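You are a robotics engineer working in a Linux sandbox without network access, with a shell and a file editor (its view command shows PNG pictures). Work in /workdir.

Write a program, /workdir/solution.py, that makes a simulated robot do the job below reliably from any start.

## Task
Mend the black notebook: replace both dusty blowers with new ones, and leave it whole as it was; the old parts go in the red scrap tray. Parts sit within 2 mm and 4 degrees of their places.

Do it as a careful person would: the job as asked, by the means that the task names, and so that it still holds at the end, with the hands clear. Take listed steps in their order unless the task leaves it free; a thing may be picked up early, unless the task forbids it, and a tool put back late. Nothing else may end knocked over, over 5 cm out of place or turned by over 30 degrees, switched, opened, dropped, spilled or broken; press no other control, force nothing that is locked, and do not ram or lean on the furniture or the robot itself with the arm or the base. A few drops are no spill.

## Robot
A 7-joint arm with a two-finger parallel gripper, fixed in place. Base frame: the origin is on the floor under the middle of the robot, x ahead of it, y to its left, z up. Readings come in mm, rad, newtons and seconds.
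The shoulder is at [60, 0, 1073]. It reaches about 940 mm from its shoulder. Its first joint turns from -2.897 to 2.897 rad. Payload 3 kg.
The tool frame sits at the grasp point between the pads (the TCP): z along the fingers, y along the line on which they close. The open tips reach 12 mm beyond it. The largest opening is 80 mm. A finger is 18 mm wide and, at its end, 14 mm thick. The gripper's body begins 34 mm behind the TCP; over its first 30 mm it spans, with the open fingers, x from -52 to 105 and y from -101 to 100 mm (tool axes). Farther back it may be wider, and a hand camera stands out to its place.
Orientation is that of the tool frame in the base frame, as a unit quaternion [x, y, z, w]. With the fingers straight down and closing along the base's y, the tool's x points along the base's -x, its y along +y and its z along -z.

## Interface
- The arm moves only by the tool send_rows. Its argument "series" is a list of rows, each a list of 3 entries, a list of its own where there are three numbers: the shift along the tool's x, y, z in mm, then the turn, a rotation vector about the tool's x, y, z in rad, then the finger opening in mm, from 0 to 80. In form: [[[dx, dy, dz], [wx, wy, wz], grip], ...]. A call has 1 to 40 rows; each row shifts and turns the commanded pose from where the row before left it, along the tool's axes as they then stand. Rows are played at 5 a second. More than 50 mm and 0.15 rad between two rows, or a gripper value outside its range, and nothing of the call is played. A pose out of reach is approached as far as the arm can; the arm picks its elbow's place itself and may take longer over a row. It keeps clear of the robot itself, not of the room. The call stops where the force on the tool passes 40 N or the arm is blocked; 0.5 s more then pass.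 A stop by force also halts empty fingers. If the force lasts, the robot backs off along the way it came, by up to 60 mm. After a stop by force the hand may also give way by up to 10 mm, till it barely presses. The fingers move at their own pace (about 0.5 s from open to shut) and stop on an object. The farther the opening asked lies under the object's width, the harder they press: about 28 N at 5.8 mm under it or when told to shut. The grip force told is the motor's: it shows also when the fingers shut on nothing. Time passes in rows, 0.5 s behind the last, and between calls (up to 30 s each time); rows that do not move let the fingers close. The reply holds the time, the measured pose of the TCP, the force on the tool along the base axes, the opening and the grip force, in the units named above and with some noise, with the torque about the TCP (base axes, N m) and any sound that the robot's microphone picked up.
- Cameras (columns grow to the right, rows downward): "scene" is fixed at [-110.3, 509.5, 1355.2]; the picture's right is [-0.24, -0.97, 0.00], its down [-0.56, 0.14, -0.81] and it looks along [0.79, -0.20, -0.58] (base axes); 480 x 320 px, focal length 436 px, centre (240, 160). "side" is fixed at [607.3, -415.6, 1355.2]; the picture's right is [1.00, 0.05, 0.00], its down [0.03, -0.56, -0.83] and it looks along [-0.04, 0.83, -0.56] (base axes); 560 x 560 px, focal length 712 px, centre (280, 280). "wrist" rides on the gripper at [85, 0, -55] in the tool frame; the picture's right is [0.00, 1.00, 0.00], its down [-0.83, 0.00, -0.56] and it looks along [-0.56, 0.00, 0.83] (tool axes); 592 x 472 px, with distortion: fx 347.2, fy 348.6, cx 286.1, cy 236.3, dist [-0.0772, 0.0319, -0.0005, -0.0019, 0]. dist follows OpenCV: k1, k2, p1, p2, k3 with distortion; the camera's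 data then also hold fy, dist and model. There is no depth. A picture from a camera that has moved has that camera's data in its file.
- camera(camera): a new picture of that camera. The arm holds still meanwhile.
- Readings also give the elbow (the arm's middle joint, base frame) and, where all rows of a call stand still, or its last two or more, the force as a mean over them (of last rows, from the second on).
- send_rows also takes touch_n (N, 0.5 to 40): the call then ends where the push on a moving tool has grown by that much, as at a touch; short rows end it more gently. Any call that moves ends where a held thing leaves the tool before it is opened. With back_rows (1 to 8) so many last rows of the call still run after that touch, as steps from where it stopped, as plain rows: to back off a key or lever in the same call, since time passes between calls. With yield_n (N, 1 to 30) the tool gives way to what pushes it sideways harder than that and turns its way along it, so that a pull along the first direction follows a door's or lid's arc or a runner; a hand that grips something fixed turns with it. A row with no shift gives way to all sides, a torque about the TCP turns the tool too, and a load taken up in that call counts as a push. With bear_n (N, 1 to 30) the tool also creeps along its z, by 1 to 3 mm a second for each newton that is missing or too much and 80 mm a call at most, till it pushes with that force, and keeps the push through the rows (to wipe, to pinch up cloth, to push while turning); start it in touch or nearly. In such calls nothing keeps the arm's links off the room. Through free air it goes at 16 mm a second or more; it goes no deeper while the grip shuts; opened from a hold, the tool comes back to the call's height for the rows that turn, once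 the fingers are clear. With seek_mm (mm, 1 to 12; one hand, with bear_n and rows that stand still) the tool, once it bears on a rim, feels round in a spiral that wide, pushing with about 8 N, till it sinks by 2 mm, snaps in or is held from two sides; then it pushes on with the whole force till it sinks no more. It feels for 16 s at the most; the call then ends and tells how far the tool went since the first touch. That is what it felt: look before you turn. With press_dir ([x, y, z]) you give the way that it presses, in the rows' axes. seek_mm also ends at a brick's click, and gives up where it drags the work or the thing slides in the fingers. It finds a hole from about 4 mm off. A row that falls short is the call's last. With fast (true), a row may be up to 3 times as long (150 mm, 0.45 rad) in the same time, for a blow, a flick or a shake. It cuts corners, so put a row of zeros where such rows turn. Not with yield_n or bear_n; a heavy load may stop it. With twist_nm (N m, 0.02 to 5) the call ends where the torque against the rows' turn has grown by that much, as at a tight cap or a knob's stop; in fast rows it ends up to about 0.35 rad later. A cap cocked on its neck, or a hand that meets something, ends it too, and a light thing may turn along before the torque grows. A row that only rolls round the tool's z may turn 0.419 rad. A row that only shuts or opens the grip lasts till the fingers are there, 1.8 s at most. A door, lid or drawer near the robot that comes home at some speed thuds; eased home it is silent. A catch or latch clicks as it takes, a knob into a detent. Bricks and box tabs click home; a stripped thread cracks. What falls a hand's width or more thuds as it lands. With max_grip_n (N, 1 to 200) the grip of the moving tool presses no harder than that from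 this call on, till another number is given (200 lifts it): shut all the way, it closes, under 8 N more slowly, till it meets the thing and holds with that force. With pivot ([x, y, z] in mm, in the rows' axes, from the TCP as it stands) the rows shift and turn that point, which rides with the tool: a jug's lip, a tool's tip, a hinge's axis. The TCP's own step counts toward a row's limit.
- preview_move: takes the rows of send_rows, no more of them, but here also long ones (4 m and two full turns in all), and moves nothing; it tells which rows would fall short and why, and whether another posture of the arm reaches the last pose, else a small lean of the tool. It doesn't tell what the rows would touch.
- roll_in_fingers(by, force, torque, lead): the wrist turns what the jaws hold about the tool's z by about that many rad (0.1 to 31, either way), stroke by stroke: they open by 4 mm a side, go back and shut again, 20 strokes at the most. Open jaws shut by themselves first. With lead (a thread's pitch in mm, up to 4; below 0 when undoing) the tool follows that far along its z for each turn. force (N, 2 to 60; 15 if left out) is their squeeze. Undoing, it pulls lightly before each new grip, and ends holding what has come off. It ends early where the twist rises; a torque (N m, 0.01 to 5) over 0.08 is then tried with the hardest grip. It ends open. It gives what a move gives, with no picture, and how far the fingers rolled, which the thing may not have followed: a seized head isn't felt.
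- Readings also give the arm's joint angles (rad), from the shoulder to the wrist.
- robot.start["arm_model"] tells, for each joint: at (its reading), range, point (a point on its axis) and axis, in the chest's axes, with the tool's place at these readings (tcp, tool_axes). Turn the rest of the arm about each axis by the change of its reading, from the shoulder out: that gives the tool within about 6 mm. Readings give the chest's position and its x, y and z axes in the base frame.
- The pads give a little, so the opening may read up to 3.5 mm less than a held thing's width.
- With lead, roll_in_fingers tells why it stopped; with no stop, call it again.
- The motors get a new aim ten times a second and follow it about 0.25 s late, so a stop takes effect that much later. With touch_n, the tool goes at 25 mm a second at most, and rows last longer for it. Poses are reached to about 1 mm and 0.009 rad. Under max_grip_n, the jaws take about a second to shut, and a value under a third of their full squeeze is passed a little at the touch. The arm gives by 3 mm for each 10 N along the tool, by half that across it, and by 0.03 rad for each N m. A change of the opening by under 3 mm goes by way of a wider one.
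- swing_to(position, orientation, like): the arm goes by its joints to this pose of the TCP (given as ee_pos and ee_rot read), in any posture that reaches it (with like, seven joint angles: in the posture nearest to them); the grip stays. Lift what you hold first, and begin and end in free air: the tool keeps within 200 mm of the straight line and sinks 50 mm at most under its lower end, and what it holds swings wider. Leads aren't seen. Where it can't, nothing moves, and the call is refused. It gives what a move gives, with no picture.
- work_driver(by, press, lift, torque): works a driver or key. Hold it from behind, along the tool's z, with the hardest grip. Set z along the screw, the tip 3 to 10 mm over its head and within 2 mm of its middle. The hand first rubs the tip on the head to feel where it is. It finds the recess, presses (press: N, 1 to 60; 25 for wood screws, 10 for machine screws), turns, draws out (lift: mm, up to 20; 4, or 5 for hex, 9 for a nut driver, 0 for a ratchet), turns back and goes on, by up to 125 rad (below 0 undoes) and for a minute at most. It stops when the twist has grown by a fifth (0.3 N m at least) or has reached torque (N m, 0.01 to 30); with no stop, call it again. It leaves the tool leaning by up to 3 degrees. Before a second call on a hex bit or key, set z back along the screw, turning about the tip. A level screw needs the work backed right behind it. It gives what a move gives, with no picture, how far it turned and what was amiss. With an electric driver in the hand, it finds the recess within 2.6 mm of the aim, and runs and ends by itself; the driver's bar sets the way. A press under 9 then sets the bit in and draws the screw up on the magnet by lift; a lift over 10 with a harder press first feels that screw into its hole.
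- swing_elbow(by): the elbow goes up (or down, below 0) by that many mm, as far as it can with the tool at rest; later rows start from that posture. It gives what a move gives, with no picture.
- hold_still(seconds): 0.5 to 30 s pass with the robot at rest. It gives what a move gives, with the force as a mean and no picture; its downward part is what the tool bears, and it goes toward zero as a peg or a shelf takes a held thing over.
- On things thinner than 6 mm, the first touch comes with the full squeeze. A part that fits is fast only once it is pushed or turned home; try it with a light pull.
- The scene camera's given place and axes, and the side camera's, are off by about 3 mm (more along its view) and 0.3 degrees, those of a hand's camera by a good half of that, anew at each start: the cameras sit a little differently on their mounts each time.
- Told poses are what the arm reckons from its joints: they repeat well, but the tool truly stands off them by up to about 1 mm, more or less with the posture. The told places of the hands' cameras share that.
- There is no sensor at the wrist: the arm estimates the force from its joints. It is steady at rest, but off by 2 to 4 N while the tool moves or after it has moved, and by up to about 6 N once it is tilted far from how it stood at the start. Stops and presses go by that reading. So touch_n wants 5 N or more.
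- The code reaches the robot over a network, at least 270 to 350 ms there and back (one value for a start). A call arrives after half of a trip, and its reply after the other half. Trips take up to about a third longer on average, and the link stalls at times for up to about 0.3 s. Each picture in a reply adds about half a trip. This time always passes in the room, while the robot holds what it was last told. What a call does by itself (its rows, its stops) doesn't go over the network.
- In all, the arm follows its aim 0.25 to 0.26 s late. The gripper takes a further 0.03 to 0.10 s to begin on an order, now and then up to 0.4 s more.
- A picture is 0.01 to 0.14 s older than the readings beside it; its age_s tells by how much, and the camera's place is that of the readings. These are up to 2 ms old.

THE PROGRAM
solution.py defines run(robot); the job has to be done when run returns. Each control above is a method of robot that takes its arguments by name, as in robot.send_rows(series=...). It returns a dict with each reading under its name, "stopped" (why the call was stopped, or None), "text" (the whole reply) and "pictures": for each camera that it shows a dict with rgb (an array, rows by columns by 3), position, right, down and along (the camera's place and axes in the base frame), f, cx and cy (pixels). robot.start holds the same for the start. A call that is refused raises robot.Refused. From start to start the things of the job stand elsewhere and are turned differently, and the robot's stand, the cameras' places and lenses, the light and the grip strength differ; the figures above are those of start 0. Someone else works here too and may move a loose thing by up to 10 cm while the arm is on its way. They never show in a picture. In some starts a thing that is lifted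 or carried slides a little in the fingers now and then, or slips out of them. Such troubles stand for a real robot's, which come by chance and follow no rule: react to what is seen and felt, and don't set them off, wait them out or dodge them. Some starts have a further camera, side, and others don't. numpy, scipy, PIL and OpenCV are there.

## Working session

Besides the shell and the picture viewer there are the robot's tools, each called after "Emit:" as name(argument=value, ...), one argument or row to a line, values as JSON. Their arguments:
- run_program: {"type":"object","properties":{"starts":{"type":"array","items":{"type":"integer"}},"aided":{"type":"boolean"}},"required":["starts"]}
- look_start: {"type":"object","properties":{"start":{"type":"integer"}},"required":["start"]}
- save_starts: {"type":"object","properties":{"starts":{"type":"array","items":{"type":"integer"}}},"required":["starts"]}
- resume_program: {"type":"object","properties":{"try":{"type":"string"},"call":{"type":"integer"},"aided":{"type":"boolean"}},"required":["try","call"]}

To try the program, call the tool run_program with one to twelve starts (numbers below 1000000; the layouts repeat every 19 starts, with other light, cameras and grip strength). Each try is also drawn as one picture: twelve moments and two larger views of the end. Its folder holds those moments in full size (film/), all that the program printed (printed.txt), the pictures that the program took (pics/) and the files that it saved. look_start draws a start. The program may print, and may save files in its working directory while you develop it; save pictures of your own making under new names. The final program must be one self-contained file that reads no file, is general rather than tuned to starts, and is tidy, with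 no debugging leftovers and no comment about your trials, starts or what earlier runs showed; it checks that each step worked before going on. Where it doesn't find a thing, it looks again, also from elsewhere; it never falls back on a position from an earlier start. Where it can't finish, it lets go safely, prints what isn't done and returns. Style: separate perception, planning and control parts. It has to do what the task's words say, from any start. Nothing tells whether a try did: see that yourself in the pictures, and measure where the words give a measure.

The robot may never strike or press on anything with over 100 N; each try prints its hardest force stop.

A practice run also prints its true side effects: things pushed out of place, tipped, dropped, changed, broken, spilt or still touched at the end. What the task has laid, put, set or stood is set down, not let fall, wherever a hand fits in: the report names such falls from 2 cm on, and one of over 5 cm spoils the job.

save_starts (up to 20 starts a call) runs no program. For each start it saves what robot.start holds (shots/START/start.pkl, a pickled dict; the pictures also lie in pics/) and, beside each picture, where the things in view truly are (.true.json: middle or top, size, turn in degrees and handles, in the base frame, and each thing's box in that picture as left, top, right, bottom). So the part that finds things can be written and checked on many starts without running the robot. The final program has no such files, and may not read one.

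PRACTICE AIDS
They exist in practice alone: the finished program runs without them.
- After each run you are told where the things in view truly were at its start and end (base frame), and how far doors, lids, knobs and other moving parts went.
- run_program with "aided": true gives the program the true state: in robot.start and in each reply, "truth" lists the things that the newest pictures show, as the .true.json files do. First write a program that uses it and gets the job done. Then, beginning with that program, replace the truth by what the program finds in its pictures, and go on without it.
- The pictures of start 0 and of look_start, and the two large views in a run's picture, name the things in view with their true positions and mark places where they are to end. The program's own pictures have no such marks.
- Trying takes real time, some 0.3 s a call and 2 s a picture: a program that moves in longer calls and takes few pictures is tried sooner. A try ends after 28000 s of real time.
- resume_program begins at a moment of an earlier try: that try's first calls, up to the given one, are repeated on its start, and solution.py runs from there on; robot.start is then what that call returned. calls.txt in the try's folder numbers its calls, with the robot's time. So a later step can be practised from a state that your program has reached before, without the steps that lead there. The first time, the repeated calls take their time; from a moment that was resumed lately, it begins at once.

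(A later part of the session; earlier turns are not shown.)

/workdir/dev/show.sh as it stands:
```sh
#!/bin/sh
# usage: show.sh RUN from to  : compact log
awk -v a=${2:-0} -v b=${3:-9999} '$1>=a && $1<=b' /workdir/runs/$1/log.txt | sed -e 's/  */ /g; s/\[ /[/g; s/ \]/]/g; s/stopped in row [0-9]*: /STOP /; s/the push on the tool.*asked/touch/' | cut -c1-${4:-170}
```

```bash
cd /workdir; dev/show.sh 044_start331 166 186 150; echo; dev/show.sh 044_start324 169 180 150
```

```text
166 mv 3 {'max_grip_n': 200} [338.6 60. -4.8 0.4 0.3] w 52.8 F [0.6 -1.5 0.2] q [-0.9 0.6 0.1] 
167 mv 4 [338.4 60. 3.2 0.4 0.3] w 52.8 F [0.7 -0.5 -1.8] q [-0.9 0.6 0.1] 
168 SEE new blower 0.85 [340.1 60. -2.9 0.2 0.9] d [-0.2 -0.1 0.4 -7.2 -1.9 3.2] dust 0.28
168 SHIFT notebook [-89.6 -10.1 0.6 -2.3 0.]
169 mv 25 [9.2 26.8 31.8 -1.7 0.6] w 52.8 F [1.4 -1. -0.9] q [-0.3 0.3 0.2] 
170 SEE new blower 0.84 [10.7 26.6 25.4 -1.8 0.4] d [-0.2 -0. -0.1 2.3 2.1 2.2] dust 0.48
170 NOT notebook 0.21 [-89.6 -10.1 0.6 -2.3 0.] d [0. 0. 0. 0. 0. 0.] 
170 NOT notebook 0.22 [-89.6 -10.1 0.6 -2.3 0.] d [0. 0. 0. 0. 0. 0.] 
170 SETBACK the notebook was not where it had been
171 mv 3 {'max_grip_n': 200} [9.3 26.8 31.6 -1.7 0.6] w 52.8 F [0.9 -0.7 -1.] q [-0.3 0.3 0.2] 
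172 mv 40 {'touch_n': 6} [8.4 27.3 4.5 -1.7 0.6] w 52.8 F [0.9 -0.4 0.2] q [-0.3 0.4 0.1] STOP the force on the tool changed by as much as was asked; 
173 mv 28 {'touch_n': 10} [8.5 27.3 4.5 -1.7 0.5] w 52.8 F [1.3 -1. 0.5] q [-0.3 0.4 0.1] STOP the force on the tool changed by as much as was asked; 
174 mv 3 {'max_grip_n': 10} [8.5 27.3 4.5 -1.7 0.6] w 53.2 F [-0.1 -1.2 0.6] q [-0.3 0.4 0.1] 
175 mv 3 {'max_grip_n': 3} [8.5 27.4 4.6 -1.7 0.5] w 53.6 F [-0.3 -2.4 0.6] q [-0.3 0.4 0.1] 
176 mv 3 {'max_grip_n': 200} [8.5 27.3 4.6 -1.7 0.5] w 60.6 F [0. -0.9 -0.5] q [-0.3 0.4 0.1] 
177 mv 2 [9.2 26.4 18.5 -1.7 0.6] w 60.6 F [1.2 -0.3 -1.5] q [-0.3 0.3 0.2] 
178 mv 1 [8.9 26.6 44. -1.7 0.6] w 60.6 F [1. -2.2 -1.8] q [-0.4 0.2 0.2] 
179 mv 12 [-90.9 -39.8 174.7 -90.2 0.6] w 79.6 F [0.6 0.1 -0.4] q [-0.2 -0.4 0.4] 
180 FOUND notebook 0.83 [-66.1 -9.2 -0.2 3.3 0.] 9.2s
181 mv 4 [9. 27. 99.4 -89.8 0.3] w 79.6 F [0.3 -0.2 0.7] q [-0.4 0. 0.3] 
182 FOUND new blower 0.83 [9.7 25.2 -2.8 -1.1 5.5] 2.8s
182 PLAN new blower lack 0.0 cost 0.39 from [9.9 25.7 2.6 -1.1 5.5] to [29.3 38.4 -1.1 3.3 0.] w54 0.0s
183 mv 13 [8.6 26. 68. -1.3 5.5] w 60.6 F [0.8 0.2 1.3] q [-0.5 0.2 0.4] 
184 SEE new blower 0.85 [9.8 25.1 -2.7 -1. 6.3] d [0.1 -0.1 0.1 -10.9 12.1 2.7] dust 0.47
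185 mv 5 {'touch_n': 12} [9. 25.6 26. -1.1 6.] w 60.6 F [1.3 -1.6 0.4] q [-0.5 0.3 0.4] 
186 SEE new blower 0.87 [10. 25.2 -2.7 -1. 6.3] d [0.2 0.1 0. 1.5 2.5 0.6] dust 0.30

169 SEE new blower 0.92 [-98.2 42. -6.3 0.5 1.] d [0.1 -0.3 -0.1 -13.5 1.2 6.1] dust 0.25
169 STEP fit_blower t=393
169 SHIFT new blower [322. 97.2 -11.4 8.3 0.9]
169 PLAN new blower lack 20.0 cost 1.43 from [304.2 94.6 -6.7 8.3 30.] to [80.1 42.3 -0.7 0.1 30.] w54 0.4s
169 PLAN new blower lack 0.0 cost 0.20 from [240.2 57.9 -3.4 -0.6 0.] to [98.1 42.3 0.1 0.1 0.] w54 0.1s
169 PLAN new blower lack 20.0 cost 1.41 from [322. 61.5 -8.5 -0.3 30.] to [80.1 42.3 -0.7 0.1 30.] w54 0.5s
169 PLAN new blower lack 0.0 cost 0.74 from [-640. -40. -25.6 -90. 0.] to [98.1 42.3 0.1 0.1 0.] w54 0.0s
169 PLAN new blower lack 0.0 cost 1.37 from [304.2 94.6 -6.7 8.3 30.] to [222.2 58.1 -4.1 -0.6 30.] w54 0.4s
170 mv 13 [304.5 93.7 59.4 8.2 30.] w 60.9 F [0.2 0.2 -0.6] q [1. 1.2 -0.] 
171 NOT new blower 0.20 [322. 97.2 -11.4 8.3 0.9] d [0. 0. 0. 0. 0. 0.] 
171 NOT new blower 0.33 [322. 97.2 -11.4 8.3 0.9] d [0. 0. 0. 0. 0. 0.] 
171 SETBACK the new blower was not where it had been
172 mv 18 [298.1 80. 70.6 -19.7 21.6] w 79.8 F [-0.2 -0.6 -2.3] q [1. 1.4 0.] 
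172 SETBACK the arm could not go on
173 mv 12 [56.8 -267.4 230.5 -19.7 0.] w 79.8 F [2.7 -0.7 -0.2] q [0.8 -0.3 0.1] 
174 mv 10 [57.7 -267.2 230.8 -87.7 0.1] w 79.8 F [1.4 -1.3 -0.6] q [0.7 -0.4 0.3] 
175 SWING [57.6 -267.7 229.7 -87.5 0.3] q [0.9 -0.3 0.1 2.7 0. 0.8 -0.7] None
176 mv 10 [304.1 28.1 212.7 -89.6 0.3] w 79.8 F [1.2 -0.5 0.1] q [0.9 0.9 0.1] 
177 FOUND new blower 0.88 [339.8 59.5 -10.3 0. 0.6] 3.3s
177 PLAN new blower lack 20.0 cost 1.25 from [323.7 59.5 -3.2 0. 20.] to [82. 42.3 1.8 0.1 20.] w54 0.4s
177 PLAN new blower lack 0.0 cost 0.20 from [240.2 57.9 -3.4 -0.6 0.] to [98.1 42.3 0.1 0.1 0.] w54 0.1s
177 PLAN new blower lack 20.0 cost 1.41 from [322. 61.5 -8.5 -0.3 30.] to [80.1 42.3 -0.7 0.1 30.] w54 0.4s
177 PLAN new blower lack 0.0 cost 0.74 from [-640. -40. -25.6 -90. 0.] to [98.1 42.3 0.1 0.1 0.] w54 0.0s
177 PLAN new blower lack 0.0 cost 0.77 from [339.8 43.4 -5.7 -90. 20.] to [240. 41.8 -4.1 -90.6 20.] w54 0.2s
178 mv 4 [339.7 42.9 60.7 -89.9 19.9] w 60.9 F [1.8 -1.2 -0.6] q [0.8 1.1 0.2] 
179 SEE new blower 0.86 [340.1 59.4 -11.1 -0.1 0.2] d [0.3 -0.1 -0.7 -0.6 5.8 -2.5] dust 0.32
180 mv 5 {'touch_n': 12} [340.2 43. 18.1 -89.9 20.3] w 60.9 F [2.9 -0.2 1.7] q [0.8 1.2 0.2] 
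```

```bash
cd /workdir && wc -l src/*.py && cat src/4_planning.py
```

```text
  153 src/1_geometry.py
  240 src/2_things.py
  412 src/3_perception.py
  332 src/4_planning.py
  528 src/5_control.py
 1665 total

# ======================================================================
# Planning
# ======================================================================


def hand(frame, at, heading=0.0, lean=0.0):
    """A tool pose with the fingers down into a frame. The camera stands toward the heading;
    lean tips the hand about the line on which the fingers close, camera side up."""
    return frame @ level(*at, heading) @ pose(turn=(np.pi, 0, 0)) @ pose(turn=(0, lean, 0))


class Kinematics:
    """The arm's reach and the travel of its last joint."""

    ARM, WRIST, TOOL = 719.0, 88.0, 207.0
    TWIST_GAP = np.pi / 4

    def __init__(self, start):
        self.shoulder = np.array(start["chest position"]) + 60 * np.array(start["chest axes"][0])

    def radius(self, T):
        return np.linalg.norm(T[:2, 3] - self.shoulder[:2])

    def bearing(self, T):
        return np.arctan2(*(T[:2, 3] - self.shoulder[:2])[::-1])

    def is_by_mast(self, T):
        """Whether the arm has to reach past the mast on its stand, under the mast's head."""
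        return self.bearing(T) > 1.9

    def spare_reach(self, tool):
        flange = tool[:3, 3] - self.TOOL * tool[:3, 2] - self.shoulder
        along = flange @ tool[:3, 2]
        across = np.linalg.norm(flange - along * tool[:3, 2])
        return self.ARM - np.hypot(along, across - self.WRIST)

    def twist(self, tool):
        """How far the hand is turned, from 0 to 2 pi, past the gap in its last joint's travel."""
        return (yaw_of(tool) - self.bearing(tool) - self.TWIST_GAP) % (2 * np.pi)

    def can_reach(self, tool):
        return self.spare_reach(tool) > 12 and abs(self.twist(tool) - np.pi) < np.pi - 0.45

    def swing(self, start, end):
        """The turn about the vertical between two poses, the way round that the joint allows."""
        return self.twist(end) - self.twist(start) + wrap(self.bearing(end) - self.bearing(start))

    def path(self, start, end, step):
        """Poses along a straight line, at most a step and a small turn apart."""
        swing = self.swing(start, end)
        rest = turn_of(inverse(start) @ level(0, 0, 0, -swing) @ end)
        shift = end[:3, 3] - start[:3, 3]
        count = int(np.ceil(max(1e-6, np.linalg.norm(shift) / step,
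                                (abs(swing) + np.linalg.norm(rest)) / 0.13)))
        poses = []
        for t in np.arange(1, count + 1) / count:
            poses.append(level(0, 0, 0, swing * t) @ start @ pose(turn=rest * t))
            poses[-1][:3, 3] = start[:3, 3] + shift * t
        return poses


@dataclass(eq=False)
class Goal:
    """Where a part is to go: a pose in its holder's frame or, with none, in the base frame."""

    place: np.ndarray
    holder: Thing = None

    @property
    def pose(self):
        return self.place if self.holder is None else self.holder.pose @ self.place

    @property
    def is_seat(self):
        return self.holder is not None and self.holder.kind is CASE

    def is_met(self, thing):
        """Whether a part lies in its seat, or anywhere on the floor of the tray."""
        if self.is_seat:
            miss = offset(self.pose, thing.pose)
            return np.linalg.norm(miss[:3]) < 4 and np.linalg.norm(miss[3:]) < 0.09
        if self.holder is not None:
            x, y, z = offset(self.holder.pose, thing.pose)[:3]
            return abs(x) < 70 and abs(y) < 38 and z < TRAY_FLOOR + thing.kind.shape.depth + 4
        return distance(self.pose, thing.pose) < 30


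@dataclass(eq=False)
class Grasp:
    """The tool's pose in a part's frame, and the part's width between the fingers. A part is
    seated only in a plain grasp: on its middle and about square to it."""

    place: np.ndarray
    width: float
    plain: bool = True

    @property
    def opening(self):
        return self.width + 7

    def on(self, T):
        return settled(T) @ self.place

    def kinship(self, other):
        """How like another grasp it is: 1 along the same line, 2 turned alike, 3 the same."""
        return (int(abs(self.place[:3, 1] @ other.place[:3, 1]) > 0.5)
                + np.allclose(self.place[:3, :3], other.place[:3, :3])
                + np.allclose(self.place, other.place))


@dataclass
class Plan:
    """A grasp of a part, the part's goal, and by how much the hand would be short of room or
    reach."""

    grasp: Grasp
    goal: Goal
    cost: float
    lack: float = 0.0

    @property
    def total(self):
        return self.cost + 0.5 * self.lack


class Planner:
    """Chooses where to look from, how to grip, where to lay things aside and which way to go."""

    LEANS = np.radians([0, -10, 10, -20, 20, -30, 30])
    BODY_POINTS = faces(HAND_BODY, 8.0, 1)
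    LOW = 105.0

    def __init__(self, scene, kinematics):
        self.scene, self.kinematics = scene, kinematics

    def hand_points(self, opening):
        return np.vstack([self.BODY_POINTS, faces(finger_solids(opening), 3.5, 1)])

    def clearance(self, points, slack, but=None, ground=BOARD):
        """The height of points above all that is under them or less than slack beside them."""
        bench = self.scene.bench
        least = points[:, 2].min() - bench[2, 3] - ground
        for T, solids in [*self.scene.bodies(but), (bench, LEAFLET)]:
            back = inverse(T)
            enter, leave = crossing(apply(back, points), back[:3, 2],
                                    widened(solids, (slack, slack, 0)))
            least = min(least, -leave[leave > enter].max(initial=-np.inf))
        return least

    def first_looks(self, start, plane, guesses):
        """Places on a plane round the shoulder, each with the stops that lead round the robot to
        a high lookout over it: the scored guesses, the best first, and then a sweep."""
        kinematics, bearing = self.kinematics, self.kinematics.bearing(start)
        places = [place for _, place in sorted(guesses, key=lambda scored: -scored[0])]
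        places += [plane @ level(0, 0, 0, -way / 2) @ level(radius, 0, 0)
                   for way in range(-3, 4) for radius in (430, 600)]
        for place in places:
            last, bearing = bearing, np.clip(kinematics.bearing(place), -1.75, 1.75)
            ways = np.linspace(last, bearing, 2 + int(abs(bearing - last) / 0.6))[1:]
            at = (np.clip(kinematics.radius(place) - 70, 330, 650), 0, 295)
            yield place, [hand(plane @ level(0, 0, 0, way), at, np.pi) for way in ways]

    def lookouts(self, target, height):
        """Tool poses for a look at a place from a height: with the camera toward the bench's
        front, and then toward its sides."""
        kinematics, bench, points = self.kinematics, self.scene.bench, self.hand_points(80)
        height = min(height, self.LOW) if kinematics.is_by_mast(target) else height
        outward = level(0, 0, 0, kinematics.bearing(target))[:3, 0]
        poses = []
        for heading in yaw_of(bench) + np.array([-np.pi / 2, 0, np.pi]):
            above = level(*target[:2, 3], bench[2, 3] + height, heading)
            for shift in (0, -30, 30, -60, 60, -100, 100, -150):
                tool = level(*shift * outward) @ hand(above, (max(0, 0.45 * height - 50), 0, 0))
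                if (kinematics.can_reach(tool) and kinematics.radius(tool) > 300
                        and (height <= self.LOW or not kinematics.is_by_mast(tool))
                        and self.clearance(apply(tool, points), 15) > 20):
                    poses.append(tool)
                    break
        return poses

    def search_round(self, thing):
        """Where to look for a thing, as lookout, middle and span of the search: where it was
        last seen, from ever more sides, and then round that place."""
        was = thing.pose
        looks = [(tool, was, 110) for tool in self.lookouts(was, thing.kind.stand_off + 35)[:1]]
        looks += [(tool, was, 130) for tool in self.lookouts(was, 210)]
        for x, y in ((-130, 0), (130, 0), (0, -110), (-280, 0), (280, 0)):
            beside = level(*self.scene.bench[:3, :2] @ (x, y)) @ was
            looks += [(tool, beside, 130) for tool in self.lookouts(beside, 170)[:1]]
        return looks

    def table_lookout(self):
        """A tool pose for a slanting look along the table, away from the tray."""
        return hand(self.scene.bench, (-170, -40, 190), lean=-0.35)

    def calibration_round(self):
        stands = [((0, -20, 140), -np.pi / 2), ((80, -20, 100), -np.pi / 2),
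                  ((-80, -20, 100), -np.pi / 2), ((-40, 0, 100), np.pi), ((40, 0, 100), 0)]
        poses = [hand(self.scene.bench, at, heading) for at, heading in stands]
        return [tool for tool in poses if self.kinematics.can_reach(tool)]

    def retreat(self, start, end):
        """Two upright poses in free air, high up, near the robot and away from the mast behind
        it: with the hand twisted as at the start, and as at the end."""
        bearing = self.kinematics.bearing
        way = level(*self.kinematics.shoulder[:2], self.scene.bench[2, 3], min(bearing(start), 1.6))
        return [hand(way, (400, 0, 230), yaw_of(T) - bearing(T)) for T in (start, end)]

    def legs(self, start, end):
        """The ends of a journey's legs: between a high pose and one by the mast, the hand
        passes low over the notebook."""
        kinematics, over = self.kinematics, raised(self.scene.bench, self.LOW)
        for low, high in ((start, end), (end, start)):
            if kinematics.is_by_mast(low) and high[2, 3] > over[2, 3] + 15:
                heading = yaw_of(low) - kinematics.bearing(low) + kinematics.bearing(over)
                return [hand(level(*over[:3, 3]), (0, 0, 0), heading), end]
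        return [end]

    def route(self, start, end, opening):
        """Stops for the empty hand: a straight line, raised where it comes close to something."""
        points = self.hand_points(opening)
        poses = [start, *self.kinematics.path(start, end, 40)]
        lifts = np.clip([25 - self.clearance(apply(T, points), 12) for T in poses], 0, 100)
        return [*map(raised, poses, maximum_filter1d(lifts, 3)), end]

    def carry(self, start, end, thing, held, width):
        """Stops that take a held part to above its goal: low, so that it cannot fall far, but
        clear of all that is on its way even if it slides down in the fingers."""
        points = np.vstack([self.hand_points(width), apply(held, thing.kind.shape.underside)])
        poses = [start, *self.kinematics.path(start, end, 15)]
        heights = [T[2, 3] + 13 - self.clearance(apply(T, points), 10, thing) for T in poses]
        heights = np.minimum(maximum_filter1d(heights, 3), self.scene.bench[2, 3] + 80)
        return [raised(T, z - T[2, 3]) for T, z in zip(poses, heights)]

    def grasps(self, thing):
        """The ways to grip a part, each with a cost for a shallow or a one-sided grip and for
        its failures. A leaning hand, which is short of reach, grips the part on its near side."""
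        by_choice, at_most = thing.kind.tips
        for grip, lean, less in product(thing.kind.grips, self.LEANS, (0, 2.5)):
            depth = min(by_choice, at_most - 9 * abs(np.sin(lean))) - less
            near = 0 if grip.aside else np.clip(-35 * np.sin(lean), -12, 12)
            tips = hand(level(0, grip.aside, 0, grip.heading), (near, 0, -depth), 0, lean)
            plain = not grip.aside and abs(lean) <= thing.kind.lean
            grasp = Grasp(backed(tips, TIP), grip.width, plain)
            failures = sum(map(grasp.kinship, thing.failed_grasps))
            yield grasp, 0.12 * (by_choice - depth) + 0.04 * abs(grip.aside) + 0.15 * failures

    def lack(self, thing, grasp, T):
        """By how much the open hand is short of reach or of room, with a part at a pose."""
        tool = grasp.on(T)
        if not self.kinematics.can_reach(tool):
            return 100 + max(0, -self.kinematics.spare_reach(tool))
        points = apply(tool, self.hand_points(grasp.opening))
        return (max(0, -self.clearance(points, 1.5, thing, TABLE))
                + max(0, 3 - self.clearance(apply(tool, self.BODY_POINTS), 4.0, thing)))

    def plan(self, thing, goals, origin=None):
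        """The best way to take a part to one of the goals, from where it is or from an origin:
        with the hand upright, above all across the fingers, and with little travel. A line along
        which the fingers keep failing counts as short of room."""
        kinematics = self.kinematics
        origin, failed = (thing.pose, thing.failed_grasps) if origin is None else (origin, [])
        free = [goal for goal in goals if goal.is_seat or self.is_free(thing, goal.pose)] or goals
        plans = []
        for (grasp, cost), goal in product(self.grasps(thing), free):
            ends = grasp.on(origin), grasp.on(goal.pose)
            cost += sum(tilt_of(T) + 2 * abs(T[2, 1]) + 0.05 * abs(kinematics.twist(T) - np.pi)
                        for T in ends)
            cost += 0.15 * abs(kinematics.swing(*ends)) + 0.0005 * distance(*ends)
            barred = sum(grasp.kinship(old) > 0 for old in failed) >= 3
            lack = 20 * (goal.is_seat and not grasp.plain) + 5 * barred
            plans.append(Plan(grasp, goal, cost, lack))
        best = None
        for plan in sorted(plans, key=lambda plan: plan.total):
            if best is not None and plan.total >= best.total:
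                break
            plan.lack += sum(self.lack(thing, plan.grasp, T) for T in (origin, plan.goal.pose))
            if best is None or plan.total < best.total:
                best = plan
        return best

    def next_move(self, thing, goals, stands):
        """The plan that takes a part to one of the goals or, where no grip suits both ends, to
        a stand or a parking place at which it can be gripped anew."""
        direct = self.plan(thing, goals)
        if direct.lack < 1:
            return direct
        stages = [stage for stage in [*stands, *self.parking(thing)]
                  if self.is_free(thing, stage.pose)
                  and self.plan(thing, goals, stage.pose).lack < 1]
        detour = self.plan(thing, stages) if stages else direct
        return detour if detour.lack < direct.lack - 1 else direct

    def is_free(self, thing, T, slack=6):
        return self.clearance(apply(T, thing.kind.shape.underside), slack, thing, TABLE) > -2

    def tray_places(self, thing):
        top = TRAY_FLOOR + thing.kind.shape.depth
        return [Goal(level(x, 0, top, yaw), self.scene.tray)
                for x in (-42, 42) for yaw in ENDWISE + CROSSWISE]

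    def parking(self, thing, spared=()):
        """The place on the bare table, near the notebook and well in reach, to lay a part down,
        if there is one; not where one of the spared things, each with a pose, is to lie."""
        scene, shape = self.scene, thing.kind.shape
        cell, (half_x, half_y) = scene.MAP_CELL, scene.MAP_HALF
        y, x = np.mgrid[-half_y:half_y + 1:cell, -half_x:half_x + 1:cell]
        busy = np.maximum(scene.clutter, y < TABLE_FRONT)
        for other, T in [*((other, other.pose) for other in scene.others(thing)), *spared]:
            points = apply(inverse(scene.bench) @ T, other.kind.shape.underside)
            low, high = points.min(axis=0) - 20, points.max(axis=0) + 20
            busy[(x > low[0]) & (x < high[0]) & (y > low[1]) & (y < high[1])] = 1
        options = []
        for yaw in (0, -np.pi / 2):
            points = apply(level(0, 0, 0, yaw), shape.underside)[:, :2]
            middle, size = (points.min(axis=0) + points.max(axis=0)) / 2, np.ptp(points, axis=0)
            window = tuple(2 * int(side / cell / 2) + 1 for side in size + 24)
            cost = 3000 * cv2.blur(busy, window) + np.abs(x) + size[0] / 2 + 2 * np.abs(y + 40)
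            cost = np.where(np.abs(y + 30) <= 60, cost, np.inf)[::2, ::2].ravel()
            places = np.column_stack([x[::2, ::2].ravel(), y[::2, ::2].ravel()]) - middle
            options += [(cost[k], *places[k], yaw) for k in np.argsort(cost)[:600]]
        for _, along, across, yaw in sorted(options):
            T = scene.bench @ level(along, across, TABLE + shape.depth, yaw)
            if self.is_handy(T) and self.is_free(thing, T, 25):
                return [Goal(T)]
        return []

    def is_handy(self, T):
        return (self.kinematics.spare_reach(hand(T, (0, 0, 0))) > 30
                and self.kinematics.radius(T) > 320 and abs(self.kinematics.bearing(T)) < 2.3)
```

```bash
cd /workdir && cat src/5_control.py
```

```text
# ======================================================================
# Control: the arm
# ======================================================================


class Setback(Exception):
    """A step did not work; it may be tried again after a new look."""


class Arm:
    """Moves the tool to poses in the base frame, and takes the wrist camera's pictures."""

    STILL = [[0, 0, 0], [0, 0, 0]]

    def __init__(self, robot):
        self.robot = robot
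        self.kinematics = Kinematics(robot.start)
        self.mount = np.eye(4)
        self.bias = np.zeros(3)
        self.opening = 80.0
        self.snapped = False
        self.hampered = False
        self.read(robot.start)
        self.aim = self.pose

    def read(self, reply):
        turn = Rotation.from_quat(reply["ee_rot"]).as_rotvec()
        self.pose = pose(reply["ee_pos"] - self.bias, turn)
        self.width, self.joints = reply["grip_width"], reply["joint angles"]
        self.listen(reply)

    def listen(self, reply):
        heard = " ".join(line for line in reply["text"].splitlines() if "heard" in line)
        if "snap" in heard or "pop" in heard:
            self.snapped = heard.rfind("snap") > heard.rfind("pop")

    def view(self):
        """A new picture. Its camera's place also tells best where the tool stands."""
        reply = self.robot.camera(camera="wrist")
        self.listen(reply)
        view = View(reply["pictures"]["wrist"], self.mount, self.width)
        self.bias += 0.3 * (self.pose[:3, 3] - view.tool[:3, 3])
        self.pose = view.tool
        self.aim = self.aim @ pose(*offset(self.aim, view.tool).reshape(2, 3) / 2)
        return view

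    def shift_mount(self, along_tool):
        self.mount = inverse(CAMERA) @ level(0, 0, along_tool) @ CAMERA @ self.mount

    def send(self, steps, end, **options):
        """Plays steps that lead to a pose; True if a touch ended them."""
        rows = [[*step, self.opening] for step in steps]
        try:
            reply = self.robot.send_rows(series=rows, **options)
        except self.robot.Refused as refusal:
            raise Setback(f"the arm refused a move ({refusal})") from refusal
        self.read(reply)
        stopped = reply["stopped"] or ""
        short = not stopped and distance(self.pose, end) > 15
        self.aim = self.pose if stopped or short else end
        if "left the tool" in stopped:
            raise Setback("a part slipped out of the fingers")
        if short or "blocked" in stopped:
            self.hampered = True
            raise Setback("the arm could not go on")
        if stopped and not options:
            raise Setback("the hand met something on its way")
        return bool(stopped)

    def move(self, *stops, step=45.0, **options):
        """Goes through the stops in straight lines; True if a touch ended the move."""
        poses = [self.aim]
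        for stop in stops:
            if np.linalg.norm(offset(poses[-1], stop) * [1, 1, 1, 100, 100, 100]) > 0.05:
                poses += self.kinematics.path(poses[-1], stop, step)
        for first in range(0, len(poses) - 1, 40):
            run = poses[first:first + 41]
            steps = [offset(a, b).reshape(2, 3).tolist() for a, b in zip(run, run[1:])]
            if self.send(steps, run[-1], **options):
                return True
        return False

    def is_awkward(self):
        """Whether the arm was hampered, or its first and third joints are wound far apart."""
        return self.hampered or abs(self.joints[2]) > 0.7

    def unwind(self):
        """Brings the elbow back over the line from the shoulder to the tool, in free air."""
        q, self.hampered = self.joints, False
        like = [q[0] + q[2], q[1] * np.cos(q[2]), 0, q[3], 0, q[5], q[6]]
        at, turn = (self.aim[:3, 3] + self.bias).tolist(), quaternion_of(self.aim).tolist()
        with suppress(self.robot.Refused):
            self.read(self.robot.swing_to(position=at, orientation=turn, like=like))
            self.aim = self.pose

    def set_fingers(self, opening, squeeze=200):
        self.opening = float(opening)
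        self.send([self.STILL] * 3, self.aim, max_grip_n=squeeze)

    def press(self, depth):
        """Aims below where the tool rests, which makes it push, and eases off again."""
        self.move(raised(self.aim, -depth), step=1.0)
        self.move(raised(self.aim, self.pose[2, 3] - self.aim[2, 3]), step=2.0)


# ======================================================================
# Control: looking at things and moving them
# ======================================================================


class Handler:
    """Finds parts and takes them to their goals. What does not work raises a Setback."""

    def __init__(self, arm, scene, planner):
        self.arm, self.scene, self.planner = arm, scene, planner
        self.grasp = None
        self.load = None
        self.held = None

    def travel(self, end, opening):
        for leg in self.planner.legs(self.arm.aim, end):
            stops = self.planner.route(self.arm.aim, leg, max(opening, self.arm.opening))
            self.arm.move(stops[0])
            self.arm.opening = float(opening)
            self.arm.move(*stops[1:])

    def look(self, tool, opening=80.0):
        """A picture from a pose, to which the arm comes with its joints unwound."""
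        for _ in range(2):
            if self.arm.is_awkward():
                for stop in self.planner.retreat(self.arm.aim, tool):
                    self.travel(stop, opening)
                self.arm.unwind()
            self.travel(tool, opening)
            if self.arm.kinematics.is_by_mast(tool) or not self.arm.is_awkward():
                break
        return self.arm.view()

    def find(self, thing):
        """Looks for a thing in its holder, where it was, from higher up and from elsewhere."""
        if thing.lost and thing.holder is not None:
            view = self.find(thing.holder)
            if self.scene.follow(view, thing):
                return view
            thing.holder = None
        for tool, around, span in self.planner.search_round(thing):
            with suppress(Setback):
                view = self.look(tool)
                if not thing.lost and self.scene.follow(view, thing):
                    return view
                if self.scene.find(view, thing, around, span):
                    return view
        thing.lost = True
        raise Setback(f"the {thing.name} was not found")

    def review_neighbours(self, thing):
        """Finds the loose parts near a part again, since one may have been moved into its way."""
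        for other in self.scene.others(thing):
            if other.kind.grips and other.holder is None and distance(other.pose, thing.pose) < 300:
                with suppress(Setback):
                    self.find(other)

    def confirm(self, view, thing):
        """Measures a thing again, which has to be about where it was."""
        was = thing.pose
        if not (self.scene.follow(view, thing) or self.scene.follow(view, thing, 5.0)):
            thing.lost = True
        if thing.lost or distance(was, thing.pose) > 12:
            raise Setback(f"the {thing.name} was not where it had been")

    def watch(self, holder=None):
        """Measures how the load sits in the fingers, and where its holder stands."""
        self.check_grip(self.load)
        view = self.arm.view()
        self.load.pose = view.tool @ self.held
        if not view.grazes(self.load.pose):
            self.confirm(view, self.load)
            self.held = inverse(view.tool) @ self.load.pose
        if holder is not None and self.load is not self.scene.cover:
            self.confirm(view, holder)

    def check_grip(self, thing):
        if abs(self.arm.width - self.grasp.width + 0.5) > 4:
            raise Setback(f"the fingers do not hold the {thing.name}")

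    def hover(self, thing, grasp):
        """Measures a part from above its grip."""
        tool = raised(grasp.on(thing.pose), thing.kind.stand_off)
        self.confirm(self.look(tool, grasp.opening), thing)

    def close_in(self, thing, grasp):
        """Measures a part again from just above its grip; the tool's pose for that grip."""
        if self.arm.move(raised(grasp.on(thing.pose), 24), step=10, touch_n=12):
            raise Setback(f"something is in the way to the {thing.name}")
        self.confirm(self.arm.view(), thing)
        return grasp.on(thing.pose)

    def pick(self, thing, grasp):
        """Grips a part, gently at first if it lies aslant, and lifts it a little."""
        arm, tool = self.arm, self.close_in(thing, grasp)
        self.grasp, aslant = grasp, tilt_of(thing.pose) > 0.2
        try:
            if arm.move(backed(tool, 16), tool, step=2.5, touch_n=7):
                if offset(tool, arm.pose)[2] < -3.5:
                    raise Setback(f"the fingers met something at the {thing.name}")
                arm.move(backed(arm.aim, 0.8))
            arm.set_fingers(0, squeeze=10 if aslant else 200)
            self.check_grip(thing)
        except Setback:
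            self.draw_back(30)
            raise
        gripped = inverse(arm.pose) @ thing.pose
        self.load, self.held = thing, gripped
        self.scene.detach(thing)
        arm.move(raised(arm.aim, 8), step=2)
        if aslant:
            arm.set_fingers(0)
        self.watch()
        if offset(gripped, self.held)[2] < -3.5:
            raise Setback(f"the {thing.name} slid in the fingers")

    def tool_for(self, goal, above=0.0, aside=(0, 0)):
        return raised(goal.pose @ level(*aside, 0) @ inverse(self.held), above)

    def put(self, goal):
        """Carries the load to its goal, sets it down, lets it go and sees that it lies there."""
        thing, arm = self.load, self.arm
        stops = self.planner.carry(arm.aim, self.tool_for(goal), thing, self.held, arm.width)
        arm.move(*stops, step=18)
        self.watch(goal.holder)
        end = self.tool_for(goal)
        arm.move(raised(end, max(8, arm.aim[2, 3] - end[2, 3])))
        if goal.is_seat:
            self.seat(goal)
        else:
            self.lower(end[2, 3])
        self.release(thing.kind.stand_off)
        self.confirm(arm.view(), thing)
        if not goal.is_met(thing):
            raise Setback(f"the {thing.name} does not lie where it should")

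    def lower(self, height):
        """Goes down till the load rests. A touch above the expected height is tried again."""
        for force in (6, 10):
            aim = self.arm.aim
            self.arm.move(raised(aim, height - 12 - aim[2, 3]), step=1.5, touch_n=force)
            if self.arm.pose[2, 3] < height + 3:
                break

    def seat(self, goal):
        """Lowers the load into its seat, in a light grip that lets it settle. If it catches on
        the seat's edge, it is lifted and tried a little to the side."""
        arm = self.arm
        arm.snapped = False
        arm.move(self.tool_for(goal, 8), step=4, touch_n=8)
        arm.set_fingers(0, squeeze=12)
        for aside in ((0, 0), (0, -0.5), (0.8, -0.3), (-0.8, -0.3), (0, 0.7), (0, -1.3)):
            self.watch(goal.holder)
            arm.move(*(self.tool_for(goal, above, aside) for above in (7, -6)), step=2, touch_n=7)
            if arm.snapped or arm.pose[2, 3] < self.tool_for(goal, 1.2)[2, 3]:
                return
            arm.move(raised(arm.aim, 6), step=2)
        raise Setback(f"the {self.load.name} did not go into its seat")

    def push_home(self, thing):
        """Presses with both fingertips on a part that lies loose in its seat, till it snaps."""
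        arm, tool = self.arm, self.grasp.on(flat(thing.pose))
        arm.set_fingers(self.grasp.width - 14)
        arm.move(raised(tool, 25))
        self.lower(tool[2, 3] + 7)
        for depth in (3, 6):
            if not arm.snapped:
                arm.press(depth)
        arm.move(raised(arm.aim, 20), step=7)
        if not arm.snapped:
            raise Setback(f"the {thing.name} did not snap into its seat")

    def draw_back(self, rise):
        self.arm.set_fingers(self.grasp.opening)
        self.arm.move(backed(self.arm.aim, 14), step=7)
        self.arm.move(raised(self.arm.aim, rise - 14))

    def release(self, rise):
        """Eases the squeeze before it opens, so that the part does not jump."""
        thing, self.load = self.load, None
        thing.pose = self.arm.pose @ self.held
        with suppress(Setback):
            self.arm.set_fingers(0, squeeze=10)
            self.arm.set_fingers(0, squeeze=3)
        self.draw_back(rise)

    def let_go(self):
        """Sets down what the fingers still hold, right where it is, and lifts the hand clear."""
        thing, arm = self.load, self.arm
        if thing is None:
            return
        thing.lost = True
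        with suppress(Setback):
            if arm.width > 2:
                arm.set_fingers(0)
            if arm.width > 2:
                lowest = apply(arm.pose @ self.held, thing.kind.shape.underside)[:, 2].min()
                self.lower(arm.pose[2, 3] - max(0, lowest - self.scene.bench[2, 3] - TABLE))
        if arm.width > 2:
            self.release(40)
        else:
            self.load, thing.pose = None, arm.pose @ self.held
            arm.move(raised(arm.aim, 40), step=10)

    def bring(self, thing, goals, stands=()):
        """Takes a part to one of the goals, if need be by way of a place to grip it anew."""
        for lost in (goals[0].holder, thing):
            if lost is not None and lost.lost:
                self.find(lost)
        if thing.failed_grasps:
            self.review_neighbours(thing)
        for _ in range(2):
            plan = self.fetch(thing, partial(self.planner.next_move, thing, goals, stands))
            self.put(plan.goal)
            if plan.goal.is_seat and not self.arm.snapped:
                self.push_home(thing)
            if plan.goal in goals:
                thing.holder = plan.goal.holder
                return
        raise Setback(f"no grip of the {thing.name} suits its goal")

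    def fetch(self, thing, make_plan):
        """Picks a part up by a plan, which is made anew if a close look speaks against it."""
        plan = make_plan()
        try:
            self.hover(thing, plan.grasp)
            if self.planner.lack(thing, plan.grasp, thing.pose) > 0.5:
                plan = make_plan()
                self.hover(thing, plan.grasp)
            self.pick(thing, plan.grasp)
        except Setback:
            thing.failed_grasps.append(plan.grasp)
            raise
        thing.failed_grasps = []
        return plan


# ======================================================================
# Control: the job
# ======================================================================


class Job:
    """The steps of the repair. Each can be begun again after a setback."""

    TRIES = 10
    WORK_HEIGHT = 755.0

    def __init__(self, robot):
        self.robot = robot
        self.arm, self.scene = Arm(robot), Scene()
        self.planner = Planner(self.scene, self.arm.kinematics)
        self.handler = Handler(self.arm, self.scene, self.planner)
        self.stands = []
        self.parks = {}
        self.cover_seat = None

    def steps(self):
        return [("find the notebook", self.find_notebook),
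                ("find the tray and the new blowers", self.survey),
                ("take the cover off", partial(self.lay_aside, self.scene.cover)),
                ("look into the notebook", self.look_inside),
                ("take the heat pipe out", partial(self.lay_aside, self.scene.pipe)),
                ("scrap the first dusty blower", partial(self.scrap, 0)),
                ("scrap the second dusty blower", partial(self.scrap, 1)),
                ("fit the first new blower", partial(self.fit_blower, 0)),
                ("fit the second new blower", partial(self.fit_blower, 1)),
                ("put the heat pipe back", self.fit_pipe),
                ("put the cover back", self.fit_cover),
                ("check the scrap tray", self.check_tray)]

    def insist(self, step):
        for tries_left in reversed(range(self.TRIES)):
            try:
                return step()
            except Setback:
                with suppress(Setback):
                    self.handler.let_go()
                if not tries_left:
                    raise

    def find_notebook(self):
        """Looks at the likely places in the first pictures, then all round the robot."""
        arm, shoulder = self.arm, self.arm.kinematics.shoulder
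        plane = level(*shoulder[:2], self.WORK_HEIGHT)
        guesses = [guess for picture in self.robot.start["pictures"].values()
                   for guess in dark_on_blue(View(picture), plane, 850)]
        heights = self.WORK_HEIGHT + np.arange(-30, 46, 15)
        for place, stops in self.planner.first_looks(arm.aim, plane, guesses):
            with suppress(Setback):
                arm.move(raised(arm.aim, max(0, stops[0][2, 3] - arm.aim[2, 3])), *stops)
            T = search(arm.view(), COVER, place, heights, 170)
            if T is not None:
                faces_robot = apply(inverse(T), shoulder)[1] > 0
                self.scene.set_bench(flat(T) @ level(0, 0, 0, np.pi * faces_robot))
                return self.calibrate()
        raise Setback("the notebook was not found")

    def calibrate(self):
        """Finds how the wrist camera sits from views of the cover and a touch of its plate."""
        arm, scene, cover = self.arm, self.scene, self.scene.cover
        views, poses, T = [], [], cover.pose
        for tool in self.planner.calibration_round():
            views.append(self.handler.look(tool))
            T = search(views[-1], COVER, T, [T[2, 3]], 20)
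            if T is None:
                raise Setback("the cover was not where it had been")
            poses.append(fit(views[-1], COVER.shape, flat(T), (1, 1, 2, 0.006, 0.006, 0.006)))
        mount, place, misfit = solve_mount(views, poses)
        if misfit > 1.8:
            raise Setback("the views of the cover do not agree")
        arm.mount = mount
        scene.set_bench(place)
        on_plate = Grasp(hand(np.eye(4), (0, 0, TIP)), COVER.grips[0].width)
        self.handler.hover(cover, on_plate)
        tool = self.handler.close_in(cover, on_plate)
        self.handler.lower(tool[2, 3] + 2)
        self.handler.confirm(arm.view(), cover)
        gap = apply(inverse(cover.pose) @ arm.pose, (0, 0, TIP))
        arm.move(raised(arm.aim, 20), step=7)
        if np.linalg.norm(gap[:2]) > 4 or abs(gap[2]) > 9:
            raise Setback("the fingers did not touch the cover's plate")
        arm.shift_mount(-gap[2])
        scene.set_bench(raised(place, gap[2]))

    def survey(self):
        """Maps the table on both sides of the notebook, and finds the tray and the new blowers."""
        scene = self.scene
        wanted = [scene.tray, *scene.new]
        scene.map_clutter(self.handler.look(self.planner.table_lookout()))
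        for x, y in ((300, -45), (300, 40), (420, -45), (200, -45), (-330, -45)):
            if all(thing.pose is not None for thing in wanted):
                break
            place = scene.bench @ level(x, y, 0)
            for tool in self.planner.lookouts(place, 230)[:1]:
                view = self.handler.look(tool)
                scene.map_clutter(view)
                for thing in wanted:
                    if thing.pose is None:
                        scene.find(view, thing, place, 170)
        for thing in wanted:
            if thing.pose is None:
                raise Setback(f"a {thing.name} was not found")
        scene.new.sort(key=lambda blower: self.arm.kinematics.radius(blower.pose))
        self.stands = [Goal(flat(blower.pose)) for blower in scene.new]
        for thing in (scene.pipe, scene.cover):
            self.park_for(thing)

    def park_for(self, thing):
        """The place kept for a part on the table; a new one if something else has taken it."""
        if thing not in self.parks or not self.planner.is_free(thing, self.parks[thing].pose, 15):
            spared = [(part, goal.pose) for part, goal in self.parks.items() if part is not thing]
            goals = self.planner.parking(thing, spared)
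            if not goals:
                raise Setback(f"there is no room for the {thing.name}")
            self.parks[thing] = goals[0]
        return self.parks[thing]

    def lay_aside(self, thing):
        if thing.lost:
            self.handler.find(thing)
        self.handler.bring(thing, [self.park_for(thing)])

    def look_inside(self):
        scene = self.scene
        scene.case.lost = True
        self.handler.find(scene.case)
        half_turned = abs(offset(scene.bench, scene.case.pose)[5]) > np.pi / 2
        self.cover_seat = Goal(level(0, 0, 0, np.pi * half_turned), scene.case)
        for thing, seat in zip([scene.pipe, *scene.old], [PIPE_SEAT, *BLOWER_SEATS]):
            thing.pose, thing.holder = scene.case.pose @ seat, scene.case

    def scrap(self, index):
        blower = self.scene.old[index]
        self.handler.bring(blower, self.planner.tray_places(blower))

    def fit_blower(self, index):
        seat = Goal(BLOWER_SEATS[index], self.scene.case)
        self.handler.bring(self.scene.new[index], [seat], self.stands)

    def fit_pipe(self):
        self.handler.bring(self.scene.pipe, [Goal(PIPE_SEAT, self.scene.case)])

    def fit_cover(self):
        """The held cover hides the notebook, which is therefore measured just before."""
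        scene, handler = self.scene, self.handler
        if scene.cover.lost:
            handler.find(scene.cover)
        if distance(scene.cover.pose, scene.case.pose) < 200:
            self.lay_aside(scene.cover)
        handler.find(scene.case)
        handler.confirm(handler.look(hand(self.cover_seat.pose, (30, 0, 90))), scene.case)
        handler.bring(scene.cover, [self.cover_seat])

    def check_tray(self):
        scene = self.scene
        view = self.handler.find(scene.tray)
        for index, blower in enumerate(scene.old):
            if not scene.follow(view, blower, 4.0):
                self.handler.find(blower)
            if not self.planner.tray_places(blower)[0].is_met(blower):
                self.scrap(index)

    def withdraw(self):
        with suppress(Setback):
            self.handler.let_go()
        with suppress(Setback):
            if self.scene.bench is not None:
                rise = self.scene.bench[2, 3] + 200 - self.arm.aim[2, 3]
                self.arm.move(raised(self.arm.aim, max(0, rise)))


def run(robot):
    job = Job(robot)
    steps = job.steps()
    try:
        while steps:
            job.insist(steps[0][1])
            steps.pop(0)
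    except Setback as setback:
        print(f"Stopped: {setback}. Not done: {'; '.join(name for name, _ in steps)}.")
    job.withdraw()
```

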